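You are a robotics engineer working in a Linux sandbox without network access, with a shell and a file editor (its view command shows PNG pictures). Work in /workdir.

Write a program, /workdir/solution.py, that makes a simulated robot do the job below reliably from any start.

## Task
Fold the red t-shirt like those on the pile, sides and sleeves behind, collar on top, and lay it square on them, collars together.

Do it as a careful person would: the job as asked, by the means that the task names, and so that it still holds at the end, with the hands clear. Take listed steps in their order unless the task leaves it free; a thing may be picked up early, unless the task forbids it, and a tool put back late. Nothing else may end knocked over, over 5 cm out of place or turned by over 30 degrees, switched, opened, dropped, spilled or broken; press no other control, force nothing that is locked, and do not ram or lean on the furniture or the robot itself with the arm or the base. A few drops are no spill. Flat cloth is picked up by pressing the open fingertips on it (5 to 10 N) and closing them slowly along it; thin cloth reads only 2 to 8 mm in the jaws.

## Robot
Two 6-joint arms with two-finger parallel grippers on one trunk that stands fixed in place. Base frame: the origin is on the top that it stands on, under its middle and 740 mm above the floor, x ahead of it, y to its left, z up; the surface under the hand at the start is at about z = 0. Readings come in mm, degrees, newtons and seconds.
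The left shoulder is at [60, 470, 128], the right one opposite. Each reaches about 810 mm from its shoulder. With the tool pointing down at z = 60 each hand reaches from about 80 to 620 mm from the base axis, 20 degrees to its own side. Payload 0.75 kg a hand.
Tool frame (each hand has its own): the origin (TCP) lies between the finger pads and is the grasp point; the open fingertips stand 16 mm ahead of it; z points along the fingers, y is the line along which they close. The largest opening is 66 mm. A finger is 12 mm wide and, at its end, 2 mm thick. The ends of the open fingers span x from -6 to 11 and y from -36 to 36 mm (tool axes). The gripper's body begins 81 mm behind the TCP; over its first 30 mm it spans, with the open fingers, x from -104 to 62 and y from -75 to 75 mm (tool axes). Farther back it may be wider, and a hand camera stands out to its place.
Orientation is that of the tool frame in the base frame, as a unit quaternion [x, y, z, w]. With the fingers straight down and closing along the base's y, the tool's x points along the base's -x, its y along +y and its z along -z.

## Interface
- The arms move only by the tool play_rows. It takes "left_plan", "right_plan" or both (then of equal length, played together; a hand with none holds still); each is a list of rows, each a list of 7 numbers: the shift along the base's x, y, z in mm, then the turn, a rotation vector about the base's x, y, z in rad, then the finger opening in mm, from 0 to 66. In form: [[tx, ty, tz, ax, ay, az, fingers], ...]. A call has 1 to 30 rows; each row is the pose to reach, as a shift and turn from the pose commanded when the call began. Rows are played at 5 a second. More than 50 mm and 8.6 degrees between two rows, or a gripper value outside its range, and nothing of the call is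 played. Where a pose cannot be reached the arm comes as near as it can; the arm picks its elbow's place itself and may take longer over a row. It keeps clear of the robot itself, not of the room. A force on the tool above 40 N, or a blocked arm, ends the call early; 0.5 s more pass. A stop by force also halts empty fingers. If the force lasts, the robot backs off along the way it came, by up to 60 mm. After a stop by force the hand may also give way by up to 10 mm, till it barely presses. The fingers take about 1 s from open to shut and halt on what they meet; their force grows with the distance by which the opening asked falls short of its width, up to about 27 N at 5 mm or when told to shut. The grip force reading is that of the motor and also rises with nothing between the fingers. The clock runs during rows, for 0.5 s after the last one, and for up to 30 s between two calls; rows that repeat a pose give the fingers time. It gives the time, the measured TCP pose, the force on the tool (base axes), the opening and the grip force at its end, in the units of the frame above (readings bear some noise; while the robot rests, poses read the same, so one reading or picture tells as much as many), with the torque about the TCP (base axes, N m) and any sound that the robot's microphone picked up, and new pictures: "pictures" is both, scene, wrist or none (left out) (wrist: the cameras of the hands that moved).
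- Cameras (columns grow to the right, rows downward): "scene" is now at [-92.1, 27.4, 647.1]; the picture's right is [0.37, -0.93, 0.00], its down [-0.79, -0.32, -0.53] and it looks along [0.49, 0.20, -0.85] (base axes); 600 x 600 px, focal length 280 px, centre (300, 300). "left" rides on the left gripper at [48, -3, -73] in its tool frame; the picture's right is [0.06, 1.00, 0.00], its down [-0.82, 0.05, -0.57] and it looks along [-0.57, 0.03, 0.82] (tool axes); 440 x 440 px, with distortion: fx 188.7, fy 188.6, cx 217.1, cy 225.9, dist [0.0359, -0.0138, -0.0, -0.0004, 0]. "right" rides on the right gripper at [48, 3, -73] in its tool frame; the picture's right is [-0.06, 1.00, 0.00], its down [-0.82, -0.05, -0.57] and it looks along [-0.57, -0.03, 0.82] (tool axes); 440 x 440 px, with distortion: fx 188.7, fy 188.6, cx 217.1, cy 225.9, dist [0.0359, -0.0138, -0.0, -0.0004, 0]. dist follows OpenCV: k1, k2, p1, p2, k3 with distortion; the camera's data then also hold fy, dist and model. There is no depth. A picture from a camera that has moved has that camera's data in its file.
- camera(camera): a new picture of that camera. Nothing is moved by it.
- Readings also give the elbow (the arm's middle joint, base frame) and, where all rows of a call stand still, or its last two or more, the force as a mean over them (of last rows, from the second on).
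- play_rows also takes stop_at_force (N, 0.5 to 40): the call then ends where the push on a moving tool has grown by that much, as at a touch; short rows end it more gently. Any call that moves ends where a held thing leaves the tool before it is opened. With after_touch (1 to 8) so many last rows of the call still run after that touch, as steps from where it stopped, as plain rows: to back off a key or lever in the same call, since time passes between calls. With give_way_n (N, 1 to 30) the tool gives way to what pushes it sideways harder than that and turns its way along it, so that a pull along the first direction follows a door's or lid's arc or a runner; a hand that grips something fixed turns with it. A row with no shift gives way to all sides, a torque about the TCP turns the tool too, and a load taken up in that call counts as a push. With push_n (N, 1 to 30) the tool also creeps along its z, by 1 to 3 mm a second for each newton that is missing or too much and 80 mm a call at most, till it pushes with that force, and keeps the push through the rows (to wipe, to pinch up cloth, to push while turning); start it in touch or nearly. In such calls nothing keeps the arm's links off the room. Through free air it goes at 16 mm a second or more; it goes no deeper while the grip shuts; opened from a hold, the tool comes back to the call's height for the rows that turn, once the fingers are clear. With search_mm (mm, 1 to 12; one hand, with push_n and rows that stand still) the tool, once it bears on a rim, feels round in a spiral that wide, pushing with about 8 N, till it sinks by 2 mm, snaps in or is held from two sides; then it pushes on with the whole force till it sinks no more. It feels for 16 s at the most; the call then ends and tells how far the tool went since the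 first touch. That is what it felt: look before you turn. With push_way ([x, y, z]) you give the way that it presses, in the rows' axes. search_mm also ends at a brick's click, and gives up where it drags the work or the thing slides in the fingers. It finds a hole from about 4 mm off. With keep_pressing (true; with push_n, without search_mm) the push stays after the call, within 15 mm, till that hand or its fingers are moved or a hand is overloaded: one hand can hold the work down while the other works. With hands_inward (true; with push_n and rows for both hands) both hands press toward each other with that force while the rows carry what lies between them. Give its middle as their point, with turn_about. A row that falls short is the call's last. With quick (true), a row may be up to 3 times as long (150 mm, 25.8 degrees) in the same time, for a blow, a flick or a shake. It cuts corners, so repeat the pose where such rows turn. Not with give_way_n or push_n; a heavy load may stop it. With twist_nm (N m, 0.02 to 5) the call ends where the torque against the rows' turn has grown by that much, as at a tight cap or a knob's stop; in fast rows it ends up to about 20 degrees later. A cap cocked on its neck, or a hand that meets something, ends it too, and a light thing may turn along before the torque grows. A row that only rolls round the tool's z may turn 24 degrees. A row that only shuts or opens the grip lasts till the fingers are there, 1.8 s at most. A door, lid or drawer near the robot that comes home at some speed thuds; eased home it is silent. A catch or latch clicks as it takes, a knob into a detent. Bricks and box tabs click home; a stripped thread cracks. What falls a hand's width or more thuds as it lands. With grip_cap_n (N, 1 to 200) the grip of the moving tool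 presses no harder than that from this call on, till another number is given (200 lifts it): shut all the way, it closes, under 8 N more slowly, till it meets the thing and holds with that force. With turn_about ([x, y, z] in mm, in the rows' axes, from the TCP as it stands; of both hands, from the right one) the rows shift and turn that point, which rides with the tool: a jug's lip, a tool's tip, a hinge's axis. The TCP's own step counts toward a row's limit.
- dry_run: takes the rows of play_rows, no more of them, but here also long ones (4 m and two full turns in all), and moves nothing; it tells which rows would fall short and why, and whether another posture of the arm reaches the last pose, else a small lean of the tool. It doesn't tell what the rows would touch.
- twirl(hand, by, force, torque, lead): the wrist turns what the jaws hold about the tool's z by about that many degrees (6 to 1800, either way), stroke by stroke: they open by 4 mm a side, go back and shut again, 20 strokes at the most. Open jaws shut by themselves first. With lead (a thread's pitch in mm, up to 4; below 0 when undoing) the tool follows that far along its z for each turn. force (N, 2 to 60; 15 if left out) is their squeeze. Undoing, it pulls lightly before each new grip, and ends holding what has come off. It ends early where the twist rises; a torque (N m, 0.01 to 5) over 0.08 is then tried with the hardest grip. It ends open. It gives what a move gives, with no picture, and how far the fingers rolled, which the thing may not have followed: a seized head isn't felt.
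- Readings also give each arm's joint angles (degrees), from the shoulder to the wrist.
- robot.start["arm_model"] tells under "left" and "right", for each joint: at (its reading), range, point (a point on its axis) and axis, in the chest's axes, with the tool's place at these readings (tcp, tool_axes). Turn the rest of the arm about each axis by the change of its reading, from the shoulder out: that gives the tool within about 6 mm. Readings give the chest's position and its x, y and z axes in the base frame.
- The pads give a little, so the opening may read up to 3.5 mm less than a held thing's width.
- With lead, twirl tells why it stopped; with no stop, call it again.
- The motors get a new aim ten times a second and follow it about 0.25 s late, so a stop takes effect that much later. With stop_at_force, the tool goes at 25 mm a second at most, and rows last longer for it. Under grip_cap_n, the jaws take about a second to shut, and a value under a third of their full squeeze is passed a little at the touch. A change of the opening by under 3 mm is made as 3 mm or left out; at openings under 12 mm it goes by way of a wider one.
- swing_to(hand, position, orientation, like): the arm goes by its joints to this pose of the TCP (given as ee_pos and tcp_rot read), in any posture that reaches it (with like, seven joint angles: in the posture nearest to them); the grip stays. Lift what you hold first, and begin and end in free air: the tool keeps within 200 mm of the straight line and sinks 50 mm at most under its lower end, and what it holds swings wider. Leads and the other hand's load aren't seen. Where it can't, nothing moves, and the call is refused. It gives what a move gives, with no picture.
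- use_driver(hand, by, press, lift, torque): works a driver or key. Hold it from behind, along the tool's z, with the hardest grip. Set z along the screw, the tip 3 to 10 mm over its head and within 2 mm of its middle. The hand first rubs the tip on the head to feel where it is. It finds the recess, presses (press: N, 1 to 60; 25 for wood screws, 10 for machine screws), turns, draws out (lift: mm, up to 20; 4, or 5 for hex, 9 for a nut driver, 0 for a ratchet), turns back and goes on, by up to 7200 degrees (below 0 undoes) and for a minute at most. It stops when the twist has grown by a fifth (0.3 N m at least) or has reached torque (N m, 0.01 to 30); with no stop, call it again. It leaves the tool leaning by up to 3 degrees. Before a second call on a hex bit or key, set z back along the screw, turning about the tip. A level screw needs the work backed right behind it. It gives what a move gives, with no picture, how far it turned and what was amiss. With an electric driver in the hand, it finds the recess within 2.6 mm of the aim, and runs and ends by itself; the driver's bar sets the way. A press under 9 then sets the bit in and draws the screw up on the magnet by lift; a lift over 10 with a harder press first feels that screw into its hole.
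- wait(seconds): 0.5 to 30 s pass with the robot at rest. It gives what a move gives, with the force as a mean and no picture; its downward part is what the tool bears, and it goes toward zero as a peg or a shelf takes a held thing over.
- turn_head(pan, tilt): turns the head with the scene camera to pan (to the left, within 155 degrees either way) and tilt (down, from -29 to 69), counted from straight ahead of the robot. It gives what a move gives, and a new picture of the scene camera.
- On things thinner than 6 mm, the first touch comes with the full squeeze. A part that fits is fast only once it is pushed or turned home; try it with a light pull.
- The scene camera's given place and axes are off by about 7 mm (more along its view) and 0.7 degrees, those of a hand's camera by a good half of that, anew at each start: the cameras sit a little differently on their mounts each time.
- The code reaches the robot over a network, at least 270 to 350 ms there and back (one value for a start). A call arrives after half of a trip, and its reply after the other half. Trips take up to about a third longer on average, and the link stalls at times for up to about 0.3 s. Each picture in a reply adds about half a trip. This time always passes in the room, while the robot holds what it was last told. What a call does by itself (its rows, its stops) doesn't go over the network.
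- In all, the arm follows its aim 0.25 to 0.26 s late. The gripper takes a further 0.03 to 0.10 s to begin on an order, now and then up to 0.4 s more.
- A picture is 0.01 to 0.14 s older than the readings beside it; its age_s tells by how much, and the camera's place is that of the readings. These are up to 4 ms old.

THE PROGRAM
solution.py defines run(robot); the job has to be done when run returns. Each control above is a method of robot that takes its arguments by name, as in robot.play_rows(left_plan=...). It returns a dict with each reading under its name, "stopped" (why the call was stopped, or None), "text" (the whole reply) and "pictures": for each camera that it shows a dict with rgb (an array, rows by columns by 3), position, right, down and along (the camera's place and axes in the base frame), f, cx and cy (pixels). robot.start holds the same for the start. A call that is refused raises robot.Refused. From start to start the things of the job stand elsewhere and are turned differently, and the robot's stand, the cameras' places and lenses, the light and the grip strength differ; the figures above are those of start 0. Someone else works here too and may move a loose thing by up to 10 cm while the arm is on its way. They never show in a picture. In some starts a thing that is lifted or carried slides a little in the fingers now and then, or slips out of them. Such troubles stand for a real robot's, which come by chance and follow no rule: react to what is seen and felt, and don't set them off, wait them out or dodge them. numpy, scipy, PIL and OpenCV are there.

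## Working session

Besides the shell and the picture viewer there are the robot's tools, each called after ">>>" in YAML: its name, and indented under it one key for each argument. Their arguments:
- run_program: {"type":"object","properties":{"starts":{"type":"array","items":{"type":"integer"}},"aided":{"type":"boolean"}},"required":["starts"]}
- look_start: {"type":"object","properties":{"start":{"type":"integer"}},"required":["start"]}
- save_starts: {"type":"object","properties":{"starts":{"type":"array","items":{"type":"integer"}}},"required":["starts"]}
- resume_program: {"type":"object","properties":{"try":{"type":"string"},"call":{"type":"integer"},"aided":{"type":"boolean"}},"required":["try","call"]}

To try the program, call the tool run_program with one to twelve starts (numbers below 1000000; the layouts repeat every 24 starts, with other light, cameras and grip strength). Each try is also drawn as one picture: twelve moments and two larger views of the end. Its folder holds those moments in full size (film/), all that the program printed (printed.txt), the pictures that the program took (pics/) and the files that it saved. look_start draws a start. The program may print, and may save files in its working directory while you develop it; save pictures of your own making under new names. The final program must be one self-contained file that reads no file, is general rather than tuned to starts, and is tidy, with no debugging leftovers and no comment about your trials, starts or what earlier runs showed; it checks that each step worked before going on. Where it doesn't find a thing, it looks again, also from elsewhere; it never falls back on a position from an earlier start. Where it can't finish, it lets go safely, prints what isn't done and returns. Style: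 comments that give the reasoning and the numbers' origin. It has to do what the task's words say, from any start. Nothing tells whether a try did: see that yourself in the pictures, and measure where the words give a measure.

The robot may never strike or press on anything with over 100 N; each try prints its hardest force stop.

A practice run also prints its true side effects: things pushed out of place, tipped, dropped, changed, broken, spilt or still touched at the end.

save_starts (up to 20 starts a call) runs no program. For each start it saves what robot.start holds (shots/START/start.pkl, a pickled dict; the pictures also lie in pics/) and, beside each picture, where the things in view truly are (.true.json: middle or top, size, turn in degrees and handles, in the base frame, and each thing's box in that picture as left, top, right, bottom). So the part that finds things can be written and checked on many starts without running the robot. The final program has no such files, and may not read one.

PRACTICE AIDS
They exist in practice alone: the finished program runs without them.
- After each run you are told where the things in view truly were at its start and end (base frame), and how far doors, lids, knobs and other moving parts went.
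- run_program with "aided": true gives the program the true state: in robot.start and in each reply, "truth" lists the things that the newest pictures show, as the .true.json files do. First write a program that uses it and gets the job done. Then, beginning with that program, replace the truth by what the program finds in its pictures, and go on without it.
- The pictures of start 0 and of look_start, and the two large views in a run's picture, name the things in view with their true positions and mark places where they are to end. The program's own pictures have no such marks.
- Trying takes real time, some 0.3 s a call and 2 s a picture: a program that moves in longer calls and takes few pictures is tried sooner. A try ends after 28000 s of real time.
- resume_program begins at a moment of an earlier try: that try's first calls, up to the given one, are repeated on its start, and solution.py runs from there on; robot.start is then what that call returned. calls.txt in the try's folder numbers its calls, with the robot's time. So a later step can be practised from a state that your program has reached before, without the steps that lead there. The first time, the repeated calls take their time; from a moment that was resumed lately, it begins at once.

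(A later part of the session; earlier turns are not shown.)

```bash
cd /workdir && wc -l src/*.py && cat src/a_head.py src/b_motion.py
```

```text
   45 src/a_head.py
  219 src/b_motion.py
  170 src/c_vision.py
  132 src/d_shapes.py
  191 src/e_skills.py
  150 src/f_spread.py
  191 src/g_fold.py
   57 src/y_debug.py
   29 src/z_exp.py
   28 src/z_probe.py
 1212 total
"""Folds the red t-shirt like those on the pile and lays it on them.

Lengths are in mm and angles in degrees, in the base frame unless said otherwise.
"""
import math

import cv2
import numpy as np
from scipy import ndimage, optimize
from scipy.spatial.transform import Rotation

LEFT, RIGHT = HANDS = ('left', 'right')
OTHER = {LEFT: RIGHT, RIGHT: LEFT}
SIDE = {LEFT: 1, RIGHT: -1}


class Setback(Exception):
    """A step did not work, but the shirt can be taken up again."""


def unit(v):
    v = np.asarray(v, float)
    return v / (np.linalg.norm(v) + 1e-9)


def way(angle):
    return np.array([math.cos(math.radians(angle)), math.sin(math.radians(angle))])


def azimuth(v):
    return math.degrees(math.atan2(v[1], v[0]))


def wrap(angle, period=360):
    return (angle + period / 2) % period - period / 2


def dist(a, b):
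    return float(np.linalg.norm(np.asarray(a, float)[:2] - np.asarray(b, float)[:2]))


def at(xy, z):
    return np.array([xy[0], xy[1], z], float)


# ---------------------------------------------------------------- arms

SHOULDER = {LEFT: np.array([60., 470, 128]), RIGHT: np.array([60., -470, 128])}
UPPER_ARM, FOREARM, WRIST_TO_TCP = 306, 300, 200   # from robot.start['arm_model']
TCP_TO_TIP = 16
MAX_WRIST_REACH = 586   # leaves the elbow bent by 30 degrees
WRIST_PITCH = 10, 116   # straight, the wrist has to flip; its joint ends at 126
MAX_ROLL = 168          # the joint ends at 175
DOWN = Rotation.from_quat([0, 1, 0, 0])
# The hand's rail, its block, its camera and its wrist, as [x, y, z, radius] in tool axes.
HAND_BALLS = np.array([[0, 46, -84, 36], [0, -46, -84, 36], [-80, 0, -116, 30], [44, 0, -84, 22],
                       [0, 0, -140, 36], [0, 0, -200, 42]], float)
FOREARM_RADIUS = 30
# The robot's own parts, as dry_run finds them: [radius, height] of an arm's foot and
# shoulder and of the pole's foot; the head's pole leans back.
ARM_FOOT, POLE_FOOT, POLE_RADIUS, POLE_SLOPE = ([100, 95], [65, 180]), [50, 85], 22, -0.18
LEAST_ROOM = 14
WALL_DOUBT = 12   # how much nearer the wall may be than it looks


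def bearing(hand, p):
    return azimuth(np.asarray(p)[:2] - SHOULDER[hand][:2])


def radius(hand, p):
    return dist(p, SHOULDER[hand])


def norms(vectors):
    return np.linalg.norm(vectors, axis=-1)


def square_grid(half, step):
    marks = np.arange(-half, half + 1, step)
    return np.stack(np.meshgrid(marks, marks), -1).reshape(-1, 2)


def leaning(lean):
    lean = np.radians(lean)
    return Rotation.from_rotvec(np.stack([lean[..., 1], -lean[..., 0], 0 * lean[..., 0]], -1))


class Pose:
    """A hand's pose. tip is the point between the fingertips; yaw is the heading of the
    tool's -x, so the jaws close along yaw + 90; lean is how many degrees the fingers
    swing out of the vertical, toward x and y."""

    def __init__(self, hand, tip, yaw, lean=(0, 0), gap=0):
        self.hand, self.tip, self.gap = hand, np.array(tip, float), gap
        self.bearing = bearing(hand, tip)
        self.yaw, self.lean = yaw, np.array(lean, float)

    @classmethod
    def read(cls, hand, reply, gap):
        rotation = Rotation.from_quat(reply[hand + '_tcp_rot'])
        fingers = rotation.apply([0, 0, 1])
        lean = math.degrees(math.acos(np.clip(-fingers[2], -1, 1))) * unit(fingers[:2])
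        pose = cls(hand, np.array(reply[hand + '_ee_pos']) + TCP_TO_TIP * fingers, 0, lean, gap)
        heading = azimuth((leaning(lean).inv() * rotation).apply([-1, 0, 0]))
        pose.yaw = pose.bearing + wrap(heading - pose.bearing)
        return pose

    def rotation(self, lean=None):
        return leaning(self.lean if lean is None else lean) * (Rotation.from_rotvec([0, 0, math.radians(self.yaw)]) * DOWN)

    def tcp(self):
        return self.tip - self.rotation().apply([0, 0, TCP_TO_TIP])

    def balls(self, lean=None):
        """The middles of HAND_BALLS, for one lean or for many."""
        offsets = HAND_BALLS[:, :3] - [0, 0, TCP_TO_TIP]
        return self.tip + np.einsum('...ij,kj->...ki', self.rotation(lean).as_matrix(), offsets)

    def margins(self, leans, wall):
        """For each lean: what the arm has to spare in reach (mm) and wrist angle (degrees),
        and the least gap between the arm and the wall, the table or the robot."""
        balls, shoulder = self.balls(leans), SHOULDER[self.hand]
        wrist = balls[:, -1]
        fingers, span = (self.tip - wrist) / (TCP_TO_TIP + WRIST_TO_TCP), wrist - shoulder
        slope = np.arctan2(norms(span[:, :2]), span[:, 2]) + np.arccos(np.minimum(norms(span) / (UPPER_ARM + FOREARM), 1))
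        outward = span[:, :2] / norms(span[:, :2])[:, None]
        forearm, inward = (np.c_[np.sin(a)[:, None] * outward, np.cos(a)] for a in (slope, slope + np.pi / 2))
        pitch = np.degrees(np.arccos(np.clip((forearm * fingers).sum(1), -1, 1)))
        bent = np.degrees(np.arcsin(np.clip((inward * fingers).sum(1), -1, 1)))
        seen_from_tool = self.rotation(leans).inv().apply(forearm)
        turned = self.yaw - self.bearing
        roll = turned + wrap(np.degrees(np.arctan2(-seen_from_tool[:, 1], -seen_from_tool[:, 0])) - turned)
        spare = np.min([MAX_WRIST_REACH - norms(span), WRIST_PITCH[1] - pitch, bent - WRIST_PITCH[0],
                        MAX_ROLL + 3 - np.abs(roll)], axis=0)

        balls = np.concatenate([balls, wrist[:, None] - np.array([60, 120, 180])[:, None] * forearm[:, None]], 1)
        x, y, z = np.moveaxis(balls, -1, 0)
        post = lambda away, size: np.maximum(away - size[0], z - size[1])
        gaps = [wall - WALL_DOUBT - x, z - min(self.tip[2], PILE_HEIGHT), np.hypot(x - POLE_SLOPE * z, y) - POLE_RADIUS,
                post(np.hypot(x, y), POLE_FOOT), *(post(norms(balls[..., :2] - shoulder[:2]), size) for size in ARM_FOOT)]
        return spare, (np.min(gaps, axis=0) - np.r_[HAND_BALLS[:, 3], [FOREARM_RADIUS] * 3]).min(1)

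    def leaned_clear(self, wall):
        """The same pose, leaning just so much more as it takes to reach and to keep clear."""
        best = self.lean
        for offsets in (np.zeros((1, 2)), square_grid(96, 6), square_grid(5, 1)):
            leans = best + offsets
            spare, room = self.margins(leans, wall)
            cost = norms(leans - self.lean) + 10 * np.maximum(0, -spare) + 3 * np.maximum(0, LEAST_ROOM - room)
            if cost.min() == 0:
                return self
            best = leans[np.argmin(cost)]
        return Pose(self.hand, self.tip, self.yaw, best, self.gap)

    def gap_to(self, other):
        between = norms(self.balls()[:, None] - other.balls())
        return (between - HAND_BALLS[:, 3] - HAND_BALLS[:, 3:]).min()

    def toward(self, goal, part, swing=False):
        """Part of the way to the goal: straight, or swinging round the arm's foot."""
        mix = lambda a, b: a + part * (b - a)
        tip = mix(self.tip, goal.tip)
        if swing:
            out = mix(radius(self.hand, self.tip), radius(self.hand, goal.tip))
            tip[:2] = SHOULDER[self.hand][:2] + out * way(mix(self.bearing, goal.bearing))
        pose = Pose(self.hand, tip, mix(self.yaw, goal.yaw), mix(self.lean, goal.lean), goal.gap)
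        pose.yaw = pose.bearing + np.clip(pose.yaw - pose.bearing, -MAX_ROLL, MAX_ROLL)
        return pose

    def moved(self, by):
        return Pose(self.hand, self.tip + by, self.yaw, self.lean, self.gap)


def to(tip=None, yaw=None, lean=None, gap=None, by=None):
    """A hand's goal in one leg of a move; what is left out stays as it is. A new tip
    brings the fingers as upright as the arm allows, unless a lean is given."""
    return dict(tip=tip, yaw=yaw, lean=lean, gap=gap, by=by)


class Leg:
    """A stretch of a move: the hands' goals, at what mean speed, in how many rows at least.
    With swing the hands go round the arms' feet; with taut they keep their distance."""

    def __init__(self, goals=None, speed=500, rows=1, ease=False, swing=False, taut=False):
        self.goals, self.speed, self.rows = goals or {}, speed, rows
        self.ease, self.swing, self.taut = ease, swing, taut

    def between(self, start, end, part):
        row = {h: start[h].toward(end[h], part, self.swing) for h in start}
        if self.taut:
            span = lambda poses: poses[LEFT].tip - poses[RIGHT].tip
            length = (1 - part) * np.linalg.norm(span(start)) + part * np.linalg.norm(span(end))
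            short = length * unit(span(row)) - span(row)
            row = {h: row[h].moved(SIDE[h] * short / 2) for h in row}
        return row


class Arms:
    """Turns legs into rows. The soft joints rest off their command, so each move is
    reckoned from the measured pose and the error does not add up."""

    def __init__(self, robot):
        self.robot, self.reply, self.wall = robot, robot.start, 1000
        self.gap = {h: float(np.clip(robot.start[h + '_grip_width'], 0, 66)) for h in HANDS}

    def pose(self, hand):
        return Pose.read(hand, self.reply, self.gap[hand])

    def holds(self, hand):
        """Shut on nothing the jaws read 0.0; a single ply reads about 1 mm."""
        return self.gap[hand] == 0 and 0.3 < self.reply[hand + '_grip_width'] < 25

    def goal_pose(self, now, goal):
        pick = lambda key, default: default if goal[key] is None else goal[key]
        tip = pick('tip', now.tip + pick('by', 0))
        pose = Pose(now.hand, tip, pick('yaw', now.yaw), pick('lean', now.lean if goal['tip'] is None else (0, 0)),
                    pick('gap', now.gap))
        return pose.toward(pose, 1).leaned_clear(self.wall)

    def leg_rows(self, start, end, leg, quick):
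        max_step, max_turn = (140, 22) if quick else (46, 8)   # a little under the rows' limits
        length = max(np.linalg.norm(end[h].tip - start[h].tip) for h in start)
        count = max(leg.rows, math.ceil(5 * length / leg.speed))
        while True:
            parts = np.linspace(0, 1, count + 1)
            if leg.ease:
                parts = (1 - np.cos(np.pi * parts)) / 2
            rows = [start] + [{h: pose.leaned_clear(self.wall) for h, pose in leg.between(start, end, p).items()}
                              for p in parts[1:]]
            over = max(max(np.linalg.norm(b[h].tcp() - a[h].tcp()) / max_step,
                           math.degrees((b[h].rotation() * a[h].rotation().inv()).magnitude()) / max_turn)
                       for a, b in zip(rows, rows[1:]) for h in start)
            if over <= 1 or count >= 60:
                return rows[1:]
            count = max(count + 1, min(math.ceil(count * over), 2 * count + 4))

    def move(self, *legs, pictures=None, **options):
        """Plays the legs; tells whether they were played to the end."""
        quick = not options
        hands = [h for h in HANDS if any(h in leg.goals for leg in legs)]
        now, rows = {h: self.pose(h) for h in hands}, []
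        anchor = now
        for leg in legs:
            end = {h: self.goal_pose(now[h], leg.goals.get(h, to())) for h in hands}
            rows += self.leg_rows(now, end, leg, quick)
            now = end
        while rows:
            played, rows = rows[:30], rows[30:]
            call = {h + '_plan': [[float(v) for v in (*(row[h].tcp() - anchor[h].tcp()),
                                                      *(row[h].rotation() * anchor[h].rotation().inv()).as_rotvec(),
                                                      row[h].gap)] for row in played] for h in hands}
            if quick:
                call['quick'] = True
            if pictures and not rows:
                call['pictures'] = pictures
            self.reply = self.robot.play_rows(**call, **options)
            anchor = played[-1]
            self.gap.update({h: anchor[h].gap for h in hands})
            if self.reply['stopped'] or 'out of reach' in self.reply['text']:
                log('stopped', self.reply['stopped'], [l for l in self.reply['text'].split('\n') if 'reach' in l or 'stop' in l])
                return False
        return True
```

```bash
cd /workdir && cat src/c_vision.py src/d_shapes.py
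```

```text
# ---------------------------------------------------------------- pictures

# Pictures are laid flat on a grid over the table: ahead is up, left is left.
CELL = 2.0
GRID_X, GRID_Y = np.meshgrid(np.arange(720, -220, -CELL), np.arange(780, -480, -CELL), indexing='ij')
GRID = np.stack([GRID_X, GRID_Y], -1)


def to_cell(p):
    """[x, y] to [column, row]."""
    return (GRID[0, 0] - np.asarray(p, float)[..., :2])[..., ::-1] / CELL


def from_cell(c):
    return GRID[0, 0] - CELL * np.asarray(c, float)[..., ::-1]


def sample(grid, p):
    cell = to_cell(p)
    return ndimage.map_coordinates(grid, [cell[..., 1], cell[..., 0]], order=1, mode='nearest', output=np.float32)


def disc(size):
    return cv2.getStructuringElement(cv2.MORPH_ELLIPSE, (int(size) | 1,) * 2)


def morph(mask, operation, mm):
    return cv2.morphologyEx(mask.astype(np.uint8), operation, disc(mm / CELL)) > 0


def depth_inside(mask):
    """Signed distance to the mask's edge, positive inside."""
    measure = lambda m: cv2.distanceTransform(m.astype(np.uint8), cv2.DIST_L2, 5)
    return CELL * np.where(mask, measure(mask) - 0.5, 0.5 - measure(~mask))


def paint(polygon):
    mask = np.zeros(GRID_X.shape, np.uint8)
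    cv2.fillPoly(mask, [np.round(16 * to_cell(polygon)).astype(np.int32)], 1, shift=4)
    return mask > 0


def blobs(mask, least_area=0):
    """The mask's connected parts, largest first."""
    _, labels, stats, _ = cv2.connectedComponentsWithStats(mask.astype(np.uint8))
    order = 1 + np.argsort(-stats[1:, cv2.CC_STAT_AREA])
    return [labels == k for k in order if stats[k, cv2.CC_STAT_AREA] * CELL ** 2 >= least_area]


def project(camera, points):
    """Pixels of points, and how far before the lens these lie."""
    ray = points - np.asarray(camera['position'], float)
    depth = ray @ np.asarray(camera['along'], float)
    xy = np.stack([ray @ np.asarray(camera[k], float) for k in ('right', 'down')], -1)
    xy /= np.maximum(depth, 1e-3)[..., None]
    if camera.get('dist') is not None:
        r2 = np.minimum((xy ** 2).sum(-1), 2.5)
        xy *= (1 + camera['dist'][0] * r2 + camera['dist'][1] * r2 ** 2)[..., None]
    return camera['f'] * xy + [camera['cx'], camera['cy']], depth


class View:
    """A picture as if all in it lay at one height, sorted by colour."""

    def __init__(self, camera, height=3.0, table=None):
        self.camera, self.table = camera, table
        pixel, depth = project(camera, np.dstack([GRID, np.full(GRID_X.shape, height)]))
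        rows, columns = camera['rgb'].shape[:2]
        self.seen = (depth > 20) & (pixel > 1).all(-1) & (pixel < [columns - 2, rows - 2]).all(-1)
        pixel = np.clip(pixel, -9, 9999).astype(np.float32)
        rgb = cv2.GaussianBlur(camera['rgb'], (0, 0), 0.6)
        rgb = cv2.remap(rgb, pixel[..., 0], pixel[..., 1], cv2.INTER_LINEAR).astype(np.float32) + 3
        on_table = self.seen & (table.mask if table else (np.abs(GRID_X - 220) < 250) & (np.abs(GRID_Y) < 400))
        self.rgb = rgb / self.white(rgb[on_table])
        red, green, blue = np.moveaxis(self.rgb, -1, 0)
        self.bright = self.rgb.max(-1)
        self.vivid = 1 - self.rgb.min(-1) / self.bright
        # The shirt's red is 0.6 short of green and blue; half of that marks its edge.
        warm = self.seen & (blue < 0.69 * red) & (self.bright > 0.12)
        self.red = warm & (green < 0.69 * red)
        self.yellow = warm & ~self.red & (blue < 0.72 * green) & (green < 1.05 * red) & (self.bright > 0.4)
        self.cloth = self.find_cloth(table.mask) if table else None
        # The black arms may hide cloth; the thin shadow round the cloth does not.
        dark = morph((self.bright < 0.42) & (self.vivid < 0.45) & ~warm, cv2.MORPH_OPEN, 14)
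        self.known = self.seen & ~morph(dark, cv2.MORPH_DILATE, 10)

    @staticmethod
    def white(colours):
        """The bare table's colour, which takes out the light's and the camera's cast."""
        pale = colours[colours.min(-1) > 0.62 * colours.max(-1)]
        if len(pale) < 200:
            return np.full(3, 200, np.float32)
        level = pale.mean(-1)
        return np.median(pale[level >= 0.75 * np.percentile(level, 90)], axis=0)

    def find_cloth(self, table):
        both = morph((self.red | self.yellow) & table, cv2.MORPH_CLOSE, 6)
        cloth = np.zeros_like(both)
        for blob in blobs(both, 150):
            if (blob & self.red).sum() > 0.3 * blob.sum():   # the print is yellow, but so is the soap
                cloth |= blob
        for hole in blobs(ndimage.binary_fill_holes(cloth) & ~cloth):
            if hole.sum() * CELL ** 2 < 1500:
                cloth |= hole
        return cloth


class Table:
    """The table's near and far edges, which run along y; the wall stands at the far one."""

    def __init__(self, view):
        columns = (GRID_Y[0] > -200) & (GRID_Y[0] < 420)
        xs = GRID_X[:, 0]
        pale = np.where(view.seen & (view.vivid < 0.25), view.bright, 0)[:, columns]
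        level = np.percentile(pale, 75, axis=1)
        far = np.median(np.where(view.seen, view.rgb[..., 2], 0)[:, columns], axis=1)
        step = np.roll(far, -3) - np.roll(far, 3)
        self.far = float(xs[np.argmax(np.where((xs > 420) & (xs < 708), step, -1))])
        bare = xs[(xs < 0) & (level < 0.45)]
        self.near = float(bare.max() if len(bare) else xs.min())
        self.mask = (GRID_X > self.near + 8) & (GRID_X < self.far + 25)


def outline(mask):
    """The edge of the mask's largest part, as points 2 mm apart, anticlockwise."""
    contours = cv2.findContours(mask.astype(np.uint8), cv2.RETR_EXTERNAL, cv2.CHAIN_APPROX_NONE)[0]
    if not contours:
        return np.zeros((0, 2))
    points = from_cell(max(contours, key=cv2.contourArea)[:, 0])
    points = ndimage.gaussian_filter1d(points, 1.0, axis=0, mode='wrap')
    if cv2.contourArea(points.astype(np.float32), oriented=True) < 0:
        points = points[::-1]
    return resample(np.vstack([points, points[:1]]), 2)


def resample(line, step):
    line = np.asarray(line, float)
    run = np.r_[0, np.cumsum(np.linalg.norm(np.diff(line, axis=0), axis=1))]
    marks = np.arange(0, run[-1], step)
    return np.stack([np.interp(marks, run, line[:, k]) for k in (0, 1)], -1)


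class Corner:
    def __init__(self, point, inward, bend, sides):
        self.point, self.inward, self.bend, self.sides = point, inward, bend, sides


def corners(view, span=20, least_bend=40):
    """Where the cloth's edge bends outward, with the lengths of straight edge to each side."""
    edge = outline(view.cloth)
    k = span // 2
    if len(edge) < 6 * k:
        return []
    back, ahead = edge - np.roll(edge, k, 0), np.roll(edge, -k, 0) - edge
    bend = np.degrees(np.arctan2(back[:, 0] * ahead[:, 1] - back[:, 1] * ahead[:, 0], (back * ahead).sum(1)))
    clear = ndimage.minimum_filter1d(sample(view.known, edge) > 0.5, k + 1, mode='wrap')
    peaks = (bend == ndimage.maximum_filter1d(bend, 2 * k + 1, mode='wrap')) & (bend > least_bend) & clear

    def straight(i, sense):
        side = edge[(i + sense * np.arange(2, 100)) % len(edge)]
        for n in range(6, len(side)):
            along = unit(side[n] - side[0])
            if np.abs((side[:n] - side[0]) @ [-along[1], along[0]]).max() > 4 + 0.06 * n:
                break
        return 2 * n

    return [Corner(edge[i], unit(unit(ahead[i]) - unit(back[i])), bend[i], (straight(i, -1), straight(i, 1)))
            for i in np.flatnonzero(peaks)]


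# ---------------------------------------------------------------- shapes

# The flat shirt, measured in pictures: [down from the neck's corners, across from the middle].
NECK, SHOULDER_SEAM, SLEEVE_TIP, CUFF_END, ARMPIT, HEM_CORNER = (
    np.array(p, float) for p in ([0, 53], [44, 137], [111, 247], [196, 195], [185, 163], [437, 155]))
PRINT = np.array([114., 0])   # the yellow sun on the chest
LENGTH = HEM_CORNER[0]
MIRROR = np.array([1, -1])
COLLAR = [[12, 0], [9, 30], NECK, [11, 64]]


def both_sides(half):
    """A symmetric outline, anticlockwise, from its half that starts at the neck's middle."""
    half = np.array(half, float)
    return np.vstack([half[::-1], half[1:] * MIRROR])


SHIRT = both_sides([*COLLAR, SHOULDER_SEAM, SLEEVE_TIP, CUFF_END, ARMPIT, HEM_CORNER, [LENGTH + 3, 0]])
SHIRT_TOP = np.array([(SLEEVE_TIP + 2 * CUFF_END) / 3, SLEEVE_TIP, SHOULDER_SEAM, *COLLAR[::-1], *MIRROR * np.array(COLLAR[1:])])
CREASE = 91   # the side folds
# The lower body, seen from the middle of the hem.
SHIRT_HEM = both_sides([[0, 0], [3, 155], [130, 159]])
# Collar, open side and hem of a shirt whose other side is folded in.
OPEN_SIDE = np.array([[LENGTH + 2, -45], [LENGTH + 3, 0], HEM_CORNER, ARMPIT, CUFF_END, SLEEVE_TIP, SHOULDER_SEAM,
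                      *COLLAR[::-1], [9, -30], [2, -46]], float)
ONE_SIDE_IN = np.vstack([OPEN_SIDE, [[24, -CREASE], [LENGTH, -CREASE], OPEN_SIDE[0]]])
STRIP = both_sides([*COLLAR, [20, 86], [28, CREASE], [LENGTH - 2, CREASE], [LENGTH, 0]])
FOLDED = both_sides([*COLLAR, [18, 84], [28, 89], [205, 86], [214, 74], [217, 0]])


class Frame:
    """Where a shape lies: the middle between the neck's corners, and the way to the hem."""

    def __init__(self, origin, angle):
        self.origin, self.angle = np.array(origin, float), wrap(angle)
        self.axes = np.array([way(angle), way(angle + 90)])

    def place(self, p):
        return self.origin + np.asarray(p, float) @ self.axes

    def local(self, p):
        return (np.asarray(p, float)[..., :2] - self.origin) @ self.axes.T


class Matcher:
    """Fits an outline to the edge of a mask; hidden stretches count as half right."""
    FAR = 12.0

    def __init__(self, mask, known, shape):
        self.depth, self.known, self.mask = depth_inside(mask), known.astype(np.float32), mask
        self.points = resample(shape, 8)
        along = np.gradient(self.points, axis=0)
        self.inward = along[:, ::-1] * [-1, 1] / np.linalg.norm(along, axis=1)[:, None]

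    def errors(self, frame):
        points, inner = frame.place(self.points), frame.place(self.points + 10 * self.inward)
        error = np.maximum(np.abs(sample(self.depth, points)), 6 - sample(self.depth, inner))
        return np.minimum(error, self.FAR), sample(self.known, points) > 0.5

    def cost(self, frame):
        error, seen = self.errors(frame)
        return float(np.where(seen, error, self.FAR / 2).mean())

    def polish(self, frame):
        middle = self.points.mean(0)
        pivot = frame.place(middle)

        def moved(x):
            turned = Frame(pivot + x[:2], frame.angle + x[2] / 2.5)
            return Frame(turned.place(-middle), turned.angle)
        best = optimize.minimize(lambda x: self.cost(moved(x)), np.zeros(3), method='Nelder-Mead',
                                 options=dict(initial_simplex=np.vstack([np.zeros(3), 9 * np.eye(3)]) - 2,
                                              xatol=0.3, fatol=0.01, maxfev=150))
        return moved(best.x)

    def search(self):
        """Tries the shape's origin at each place of the edge and polishes the likeliest."""
        edge = outline(self.mask)
        if len(edge) < 100:
            return None
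        across = np.roll(edge, 30, 0) - np.roll(edge, -30, 0)
        sunk = self.points[np.argmin(np.abs(self.points[:, 1]) + self.points[:, 0]), 0]
        guesses = [Frame(edge[i] - sunk * way(azimuth(across[i]) - 90), azimuth(across[i]) - 90 + turn)
                   for i in range(0, len(edge), 4) for turn in (-9, 0, 9)]
        return min((self.polish(f) for f in sorted(guesses, key=self.cost)[:8]), key=self.cost)


def extent(mask, frame, axis, marks):
    """From where to where the mask reaches along one of the frame's axes, at marks on the other."""
    run = np.arange(-300, 520, 1.0)
    points = np.stack(np.broadcast_arrays(run, np.array(marks, float)[:, None])[::1 - 2 * axis], -1)
    inside = sample(mask, frame.place(points)) > 0.5
    return np.array([run[row][[0, -1]] if row.any() else [np.nan] * 2 for row in inside])


PILE_HEIGHT = 40   # two folded shirts


def find_pile(camera, table):
    """The top shirt of the pile, and the mean error of its fit."""
    view = View(camera, PILE_HEIGHT, table)
    red, green, blue = np.moveaxis(view.rgb, -1, 0)
    mask = table.mask & view.seen & (blue > 1.5 * red) & (blue > 1.12 * green) & (view.bright > 0.2)
    fits = []
    for blob in blobs(morph(mask, cv2.MORPH_CLOSE, 8), 15000):
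        hidden = ~view.known | morph(view.cloth, cv2.MORPH_DILATE, 10)
        matcher = Matcher(blob, ~hidden | morph(blob, cv2.MORPH_ERODE, 10), FOLDED)
        frame = matcher.search()
        if frame:
            fits.append((matcher.cost(frame), frame))
    return min(fits, key=lambda fit: fit[0], default=(Matcher.FAR, None))[::-1]


def register(scene, close, spot, guess, width=45, reach=44):
    """By how much the cloth round spot lies shifted in a hand's view, or None."""
    signed = lambda view: np.where(view.cloth, 1, np.where(view.known, -1, 0)).astype(np.float32)
    half, slack = int(2.2 * width / CELL), int(reach / CELL)
    cut = lambda grid, p, n: cv2.getRectSubPix(grid, (2 * n + 1,) * 2, tuple(float(v) for v in to_cell(p)))
    bell = np.exp(-(np.arange(-half, half + 1) * CELL / width) ** 2 / 2)
    weight = np.outer(bell, bell).astype(np.float32)
    patch, field = cut(signed(scene), spot, half) * weight, cut(signed(close), spot + guess, half + slack)
    overlap = cv2.matchTemplate(np.abs(field), np.abs(patch), cv2.TM_CCORR)
    agree = cv2.matchTemplate(field, patch, cv2.TM_CCORR) / np.maximum(overlap, 0.15 * weight.sum())
    steps = np.arange(-slack, slack + 1) * CELL
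    # Along a straight edge nothing tells; there the guess holds.
    score = agree - 0.05 * (steps[:, None] ** 2 + steps[None] ** 2) / 30 ** 2
    row, column = np.unravel_index(np.argmax(score), score.shape)
    if agree[row, column] < 0.7:
        return None
    return guess - np.array([steps[row], steps[column]])
```

```bash
cd /workdir && cat src/e_skills.py
```

```text
# ---------------------------------------------------------------- seeing and taking hold

HEAD = dict(pan=15, tilt=55)   # shows the table from the left arm's foot to the pile
PARKED = {LEFT: (250, 590, 210), RIGHT: (230, -430, 210)}   # out of the head camera's way
TRAVEL_HEIGHT = 125   # over the heap, the pile and the bowl
HOVER = 40            # near enough to aim, far enough to see round the fingers
PRESS = 6             # N
USUAL_BEARING = {LEFT: -45, RIGHT: 65}   # from the arms' feet to the middle of the table


class Grip:
    """A place to pinch. The jaws close along `closing`, give or take `slack` degrees.
    `line` is the way in the cloth that will run from the right hand to the left. The cloth
    lies `thick` on a `floor`; `width` is how much of its edge is used to find the place again."""

    def __init__(self, spot, closing, line, slack=25, gap=48, floor=0, thick=6, width=45, heading=90):
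        self.spot, self.closing, self.slack, self.gap = np.array(spot, float), closing, slack, gap
        self.floor, self.thick, self.width = floor, thick, width
        self.turn = wrap(heading - line)   # by which the hand turns till the line has that heading
        self.line = heading - self.turn

    @classmethod
    def on(cls, corner, hand, inset=18):
        inward = azimuth(corner.inward)
        return cls(corner.point + inset * corner.inward, inward, inward + 90 + 90 * SIDE[hand], 48, width=35)


class Worker:
    """Looks, pinches and lets go. Places are as the head camera sees them."""

    def __init__(self, robot):
        self.robot, self.arms = robot, Arms(robot)
        self.table = self.pile = None
        self.sightings = []
        self.twist = {}   # each hand's yaw less the heading of the line between the holds

    def picture(self, name='scene'):
        pictures = self.arms.reply.get('pictures') or {}
        return pictures.get(name) or self.robot.camera(camera=name)['pictures'][name]

    def look(self, height=3.0):
        return View(self.picture(), height, self.table)

    def survey(self):
        self.arms.reply = self.robot.turn_head(**HEAD)
        self.table = Table(View(self.picture()))
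        self.arms.wall = self.table.far
        self.park(LEFT, RIGHT)
        self.pile, error = find_pile(self.picture(), self.table)
        log('table', self.table.near, self.table.far, 'pile', self.pile.origin.round(), round(self.pile.angle), round(error, 1))

    def from_pile(self, spot):
        return -cv2.pointPolygonTest(self.pile.place(FOLDED).astype(np.float32), tuple(map(float, spot[:2])), True)

    def shift(self, hand, spot):
        """Arm and head camera disagree by up to 25 mm. This is what the hands' cameras have
        shown of that so far, carried over to spot: a share common to both arms, a share of
        each arm, and one that changes over the table."""
        def alike(hand_a, a, hand_b, b):
            return 80 + (hand_a == hand_b) * (50 + 70 * math.exp(-(dist(a, b) / 260) ** 2 / 2))
        if not self.sightings:
            return np.zeros(2)
        among = [[alike(*a[:2], *b[:2]) for b in self.sightings] for a in self.sightings]
        weights = np.linalg.solve(among + 12 * np.eye(len(among)), [alike(hand, spot, *s[:2]) for s in self.sightings])
        return weights @ [s[2] for s in self.sightings]

    def aim(self, hand, spot, z):
        return at(np.asarray(spot)[:2] + self.shift(hand, spot), z)

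    def place_of(self, hand):
        tip = self.arms.pose(hand).tip
        return at(tip[:2] - self.shift(hand, tip), tip[2])

    def span(self):
        return float(np.linalg.norm(self.place_of(LEFT) - self.place_of(RIGHT)))

    def pinch_poses(self, hand, grip):
        """The poses for a grip, each with its drawback, best first. Both fingertips must
        meet the cloth together, so the hand leans about the line of closing and barely along it."""
        if grip.floor == 0 and self.from_pile(grip.spot) < 35:
            return []
        tip = self.aim(hand, grip.spot, grip.floor)
        heading = bearing(hand, tip)
        swings = np.array([[about, along] for about in range(-56, 57, 7) for along in (-12, -6, 0, 6, 12)])
        found = []
        for turn in np.linspace(-grip.slack, grip.slack, 3 + 2 * int(grip.slack / 12)):
            for side in (90, -90):
                yaw = heading + wrap(grip.closing + turn + side - heading)
                rolls = abs(yaw - heading), abs(yaw + grip.turn - USUAL_BEARING[hand])
                if max(rolls) > MAX_ROLL:
                    continue
                leans = swings @ [way(yaw), way(yaw + 90)]
                spares, rooms = Pose(hand, tip, yaw).margins(leans, self.arms.wall)
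                for (about, along), lean, spare, room in zip(swings, leans, spares, rooms):
                    if spare > 0 and room > LEAST_ROOM:
                        drawback = (0.6 * abs(turn) + abs(about) + 0.5 * along ** 2 + 2 * max(0, 30 - room)
                                    + 0.05 * rolls[0] + 0.15 * rolls[1] + 0.5 * max(0, rolls[1] - 115))
                        found.append((drawback, Pose(hand, tip, yaw, lean, grip.gap)))
        return sorted(found, key=lambda pair: pair[0])

    def choose_poses(self, grips):
        """The best poses for the grips in which the hands keep clear of each other."""
        options = [self.pinch_poses(h, grips[h])[:260] if h in grips else [(0, self.arms.pose(h))] for h in HANDS]
        if not all(options):
            return None
        left, right = (np.array([pose.balls() for _, pose in found]) for found in options)
        gaps = norms(left[:, None, :, None] - right[None, :, None]) - HAND_BALLS[:, 3] - HAND_BALLS[:, 3:]
        drawbacks = np.add.outer(*([drawback for drawback, _ in found] for found in options))
        drawbacks[gaps.min((2, 3)) < 22] = np.inf
        best = np.unravel_index(np.argmin(drawbacks), drawbacks.shape)
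        return {h: found[k][1] for h, found, k in zip(HANDS, options, best) if h in grips} if drawbacks[best] < np.inf else None

    def travel(self, poses, pictures=None):
        """Up, round the arms' feet and down to the poses."""
        high = max([TRAVEL_HEIGHT] + [p.tip[2] for p in poses.values()])
        up = {h: to(by=[0, 0, max(0, TRAVEL_HEIGHT - self.arms.pose(h).tip[2])]) for h in poses}
        goal = lambda p, z: to(at(p.tip, z), p.yaw, p.lean, p.gap)
        return self.arms.move(Leg(up), Leg({h: goal(p, high) for h, p in poses.items()}, 600, swing=True),
                              Leg({h: goal(p, p.tip[2]) for h, p in poses.items()}, 400), pictures=pictures)

    def park(self, *hands):
        self.travel({h: Pose(h, PARKED[h], bearing(h, PARKED[h]), gap=48) for h in hands}, 'scene')

    def pinch(self, view, grips, tries=2):
        """Pinches the cloth of the view with each hand that has a grip, one after the other."""
        poses = self.choose_poses(grips)
        if not poses:
            log('no poses', {h: (g.spot.round().tolist(), round(g.closing), round(g.turn), round(self.from_pile(g.spot)), sorted({round(p.yaw) for _, p in self.pinch_poses(h, g)})) for h, g in grips.items()})
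            raise Setback('the hands cannot reach the cloth')
        hover = {h: p.moved([0, 0, HOVER + grips[h].thick - 6]) for h, p in poses.items()}
        if not self.travel(hover, 'wrist'):
            raise Setback('the way to the cloth was not free')
        for hand, grip in grips.items():
            for _ in range(tries):
                if self.press_and_shut(view, grip, poses[hand]):
                    break
                self.let_go(hand)
            else:
                raise Setback('the fingers shut on nothing')
            self.twist[hand] = poses[hand].yaw - grip.line

    def press_and_shut(self, view, grip, pose):
        hand = pose.hand
        close = View(self.picture(hand), grip.floor + grip.thick / 2, self.table)
        shift = register(view, close, grip.spot, self.shift(hand, grip.spot), grip.width)
        log('pinch', hand, grip.spot.round(), 'closing', round(grip.closing), 'yaw', round(pose.yaw), pose.lean.round(), 'guess', self.shift(hand, grip.spot).round(), 'shift', None if shift is None else shift.round())
        snap_pinch(view, close, grip, pose, shift)
        if shift is None:
            raise Setback('the cloth is not where it was seen')
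        self.sightings.append((hand, grip.spot, shift))
        above = lambda z: Leg({hand: to(at(grip.spot + shift, grip.floor + grip.thick / 2 + z), pose.yaw, pose.lean, grip.gap)})
        # The last millimetres are left to the creep of push_n, so that the tips land softly.
        pressed = self.arms.move(above(26), above(17), above(11), Leg(rows=6), Leg({hand: to(gap=0)}), Leg(),
                                 push_n=PRESS, push_way=[0, 0, -1])
        state(self, 'pinched', hand)
        return pressed and self.arms.holds(hand)

    def let_go(self, *hands, pictures=None):
        self.arms.move(Leg({h: to(gap=48) for h in hands}), Leg({h: to(by=[0, 0, 60]) for h in hands}, 200), pictures=pictures)

    def check_hold(self, *hands):
        if not all(self.arms.holds(h) for h in hands):
            raise Setback('the cloth slipped out')

    def carry(self, *legs, pictures=None):
        """A move with the cloth in both hands."""
        if not self.arms.move(*legs, pictures=pictures):
            raise Setback('the hands were held up')
        self.check_hold(LEFT, RIGHT)

    def both(self, middle, heading, span, z, tilt=0, splay=0):
        """Goals for the hands as the ends of a line that runs from the right one to the left.
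        The fingers tilt toward the line's right (ahead, if it runs along y); the wrists splay apart."""
        goals = {}
        for hand, height in zip(HANDS, np.broadcast_to(z, 2)):
            outward = SIDE[hand] * way(heading)
            goals[hand] = to(self.aim(hand, np.asarray(middle)[:2] + span / 2 * outward, height),
                             heading + self.twist[hand], tilt * way(heading - 90) - splay * outward)
        return goals

    def line(self):
        """The middle and the heading of the line between the hands."""
        left, right = (self.place_of(h)[:2] for h in HANDS)
        return (left + right) / 2, 90 + wrap(azimuth(left - right) - 90)

    def fit(self, view, shape, guess):
        matcher = Matcher(view.cloth, view.known, shape)
        frame = matcher.polish(matcher.polish(guess))
        return frame, matcher.cost(frame)
```

```bash
cd /workdir && cat src/f_spread.py
```

```text
# ---------------------------------------------------------------- spreading the shirt

def best_corners(view):
    """The likeliest true corners of the shirt. A cuff shows as a straight 100 mm between two
    corners; its upper one is the sharper and has the longer edge beside it."""
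    found = corners(view)
    ranked = []
    for before, corner, after in zip(found[-1:] + found[:-1], found, found[1:] + found[:1]):
        score = min(corner.bend, 90) + 0.3 * min(*corner.sides, 60)
        for mate, side in ((before, 0), (after, 1)):
            span = dist(corner.point, mate.point)
            if 84 < span < 112 and corner.sides[side] > 0.85 * span and min(corner.bend, mate.bend) > 50:
                score += 60 + 0.2 * min(corner.sides[1 - side], 50)
        ranked.append((score, corner))
    return [corner for _, corner in sorted(ranked, key=lambda pair: -pair[0])]


def find_top(view, sides=(1, -1)):
    """The shirt's frame if the collar and a shoulder with its sleeve lie open, and which one."""
    fits = []
    for side in sides:
        matcher = Matcher(view.cloth, view.known, (SHIRT_TOP * [1, side])[::side])
        frame = matcher.search()
        if frame:
            fits.append((matcher.cost(frame), side, frame))
    error, side, frame = min(fits, key=lambda fit: fit[0], default=(Matcher.FAR, 0, None))
    if frame: log('top', frame.origin.round(), round(frame.angle), side, round(error, 1)); snap('top', view, frame.place(SHIRT_TOP * [1, side]))
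    return (frame, side) if error < 3.4 - 0.5 * len(sides) else (None, 0)


def find_hem(view):
    """The frame of the hem if it lies open on the near side, else None."""
    matcher = Matcher(view.cloth, view.known, SHIRT_HEM)
    frame = matcher.search()
    if frame: log('hem', frame.origin.round(), round(frame.angle), round(matcher.cost(frame), 1)); snap('hem', view, frame.place(SHIRT_HEM))
    return frame if frame and abs(frame.angle) < 25 and matcher.cost(frame) < 3.4 else None


def beside_left_foot(x):
    """How far left the left hand can work at this x: 195 mm from its arm's foot."""
    return SHOULDER[LEFT][1] - math.sqrt(max(0, 195 ** 2 - (x - SHOULDER[LEFT][0]) ** 2))


HOLD_OUT = CREASE + 10   # laid down, the first fold rolls in by 10 mm from where it is held
HEM_HOLD, SHOULDER_HOLD = np.array([LENGTH - 16, -HOLD_OUT]), np.array([43, -HOLD_OUT])


class Spreader(Worker):
    def trail(self):
        """Hangs the shirt from the left hand, so that it untangles, and trails it out over
        the table: the corners farthest from the hand then lie at the tip."""
        pile = self.pile.place(FOLDED).max(0)
        x, y = max(310, min(self.table.far - 200, pile[0] + 60)), max(-20, pile[1] + 30)
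        yaw = V('trail_heading', 15) + wrap(self.twist[LEFT] + 90, 180) - 90
        self.arms.move(Leg({LEFT: to(by=[0, 0, 130])}, 300),
                       Leg({LEFT: to([260, 220, 440], yaw + 30)}, 400, swing=True),
                       Leg({LEFT: to([x, y, 560], yaw)}, 300), Leg(rows=2),
                       Leg({LEFT: to([x, y + 25, 460])}, 200),
                       Leg({LEFT: to([(2 * x + 275) / 3, y + 170, 420], yaw + 20)}, 300),
                       Leg({LEFT: to([(x + 550) / 3, 380, 250])}, 300),
                       Leg({LEFT: to([275, 480, 130])}, 250), pictures='scene')
        state(self, 'trailed', LEFT)
        self.check_hold(LEFT)
        self.twist[LEFT] = -90

    def take_first(self, view, hand, found, tries=2):
        """Pinches the first of these corners that the hand can reach."""
        grip = next((g for g in (Grip.on(c, hand) for c in found) if self.choose_poses({hand: g})), None)
        if grip is None:
            raise Setback('no corner of the shirt is within reach')
        self.pinch(view, {hand: grip}, tries)

    def take_up(self):
        """Gets a corner into the left hand, and one far from it into the right."""
        view = self.look()
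        self.take_first(view, LEFT, best_corners(view), 1)
        self.trail()
        view, held = self.look(), self.place_of(LEFT)
        snap('trail', view)
        # The other sleeve tends to fall on the far side of the tip.
        tips = sorted(corners(view), key=lambda c: -dist(c.point, held) - 0.5 * c.point[0])
        self.take_first(view, RIGHT, [c for c in tips if dist(c.point, held) > 280])

    def hang(self, middle, span, heading=90, height=400):
        """Lifts the line between the hands and brings it there."""
        here, first = self.line()
        slack = min(span, self.span()) - 10
        self.carry(Leg(self.both(here, first, slack, [max(self.place_of(h)[2] + 40, 150) for h in HANDS]), 200),
                   Leg(self.both((2 * here + middle) / 3, (2 * first + heading) / 3, slack, 330), 280, taut=True),
                   Leg(self.both(middle, heading, span, height), 220, taut=True), Leg(rows=2))

    def lay_away(self, span):
        """Lays the hanging shirt down away from the robot, so that its lowest part lies near."""
        y = np.clip(self.pile.place(FOLDED)[:, 1].max() + 215, 135, 200)
        near = 190 + max(0, y - 160)
        far = min(near + 275, self.table.far - 65)
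        self.hang(np.array([near, y]), span)
        self.carry(Leg(self.both([near, y], 90, span, 345), 150), Leg(self.both([far - 25, y], 90, span, 120), 250),
                   Leg(self.both([far, y], 90, span, 80), 150), pictures='scene')
        state(self, 'away %.0f' % span, LEFT, RIGHT)

    def lay_toward(self, span):
        """Lays it down toward the robot. The right hand stays well above the pile."""
        far = min(self.table.far - 60, 530)
        near = np.clip(self.table.far - 390, 130, 210)
        y = beside_left_foot(near) - span / 2
        self.hang(np.array([far - 30, y]), span)
        self.carry(Leg(self.both([far, y], 90, span, 350), 150), Leg(self.both([near + 30, y], 90, span, [80, 115]), 250),
                   Leg(self.both([near, y], 90, span, [40, 85]), 150), pictures='scene')
        state(self, 'toward %.0f' % span, LEFT, RIGHT)

    def hold_both_sleeves(self):
        """Lays the shirt out and takes its lowest corner, till it has hung by the sleeves."""
        span = self.span() + 35
        for _ in range(5):
            self.lay_away(min(span, 435))
            view = self.look()
            hem = find_hem(view)
            if hem:
                return view, hem
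            top, side = find_top(view)
            hand, found = RIGHT, sorted(corners(view), key=lambda c: c.point[0])[:2]
            if top:
                found = [Corner(top.place(SLEEVE_TIP * [1, side]), np.array([0.23, -0.97 * side]) @ top.axes, 90, None)]
                hand = min(HANDS, key=lambda h: dist(self.place_of(h), found[0].point))
            self.let_go(hand)
            self.take_first(view, hand, found)
            span = 435 if top else self.span() + 45
        raise Setback('the shirt did not open')

    def take_crease(self, view, hand, spot, axis):
        """Moves the hand's hold to an end of the crease; axis runs from hem to collar."""
        self.let_go(hand)
        self.pinch(view, {hand: Grip(spot, axis + 90, axis, 20, gap=40, width=65)})

    def spread(self):
        """From any heap to a hold by both ends of one side's crease."""
        self.take_up()
        view, hem = self.hold_both_sleeves()
        self.take_crease(view, RIGHT, hem.place([LENGTH - HEM_HOLD[0], HEM_HOLD[1]]), hem.angle)
        self.lay_toward(V('diagonal', 425))
        view = self.look()
        top, _ = find_top(view, [1])
        if top is None:
            raise Setback('the collar did not come to lie open')
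        if (view.yellow & paint(top.place([[60, 50], [170, 50], [170, -50], [60, -50]]))).sum() < 40:
            raise Setback('the shirt lies the wrong way up')
        self.take_crease(view, LEFT, top.place(SHOULDER_HOLD * MIRROR), top.angle + 180)
```

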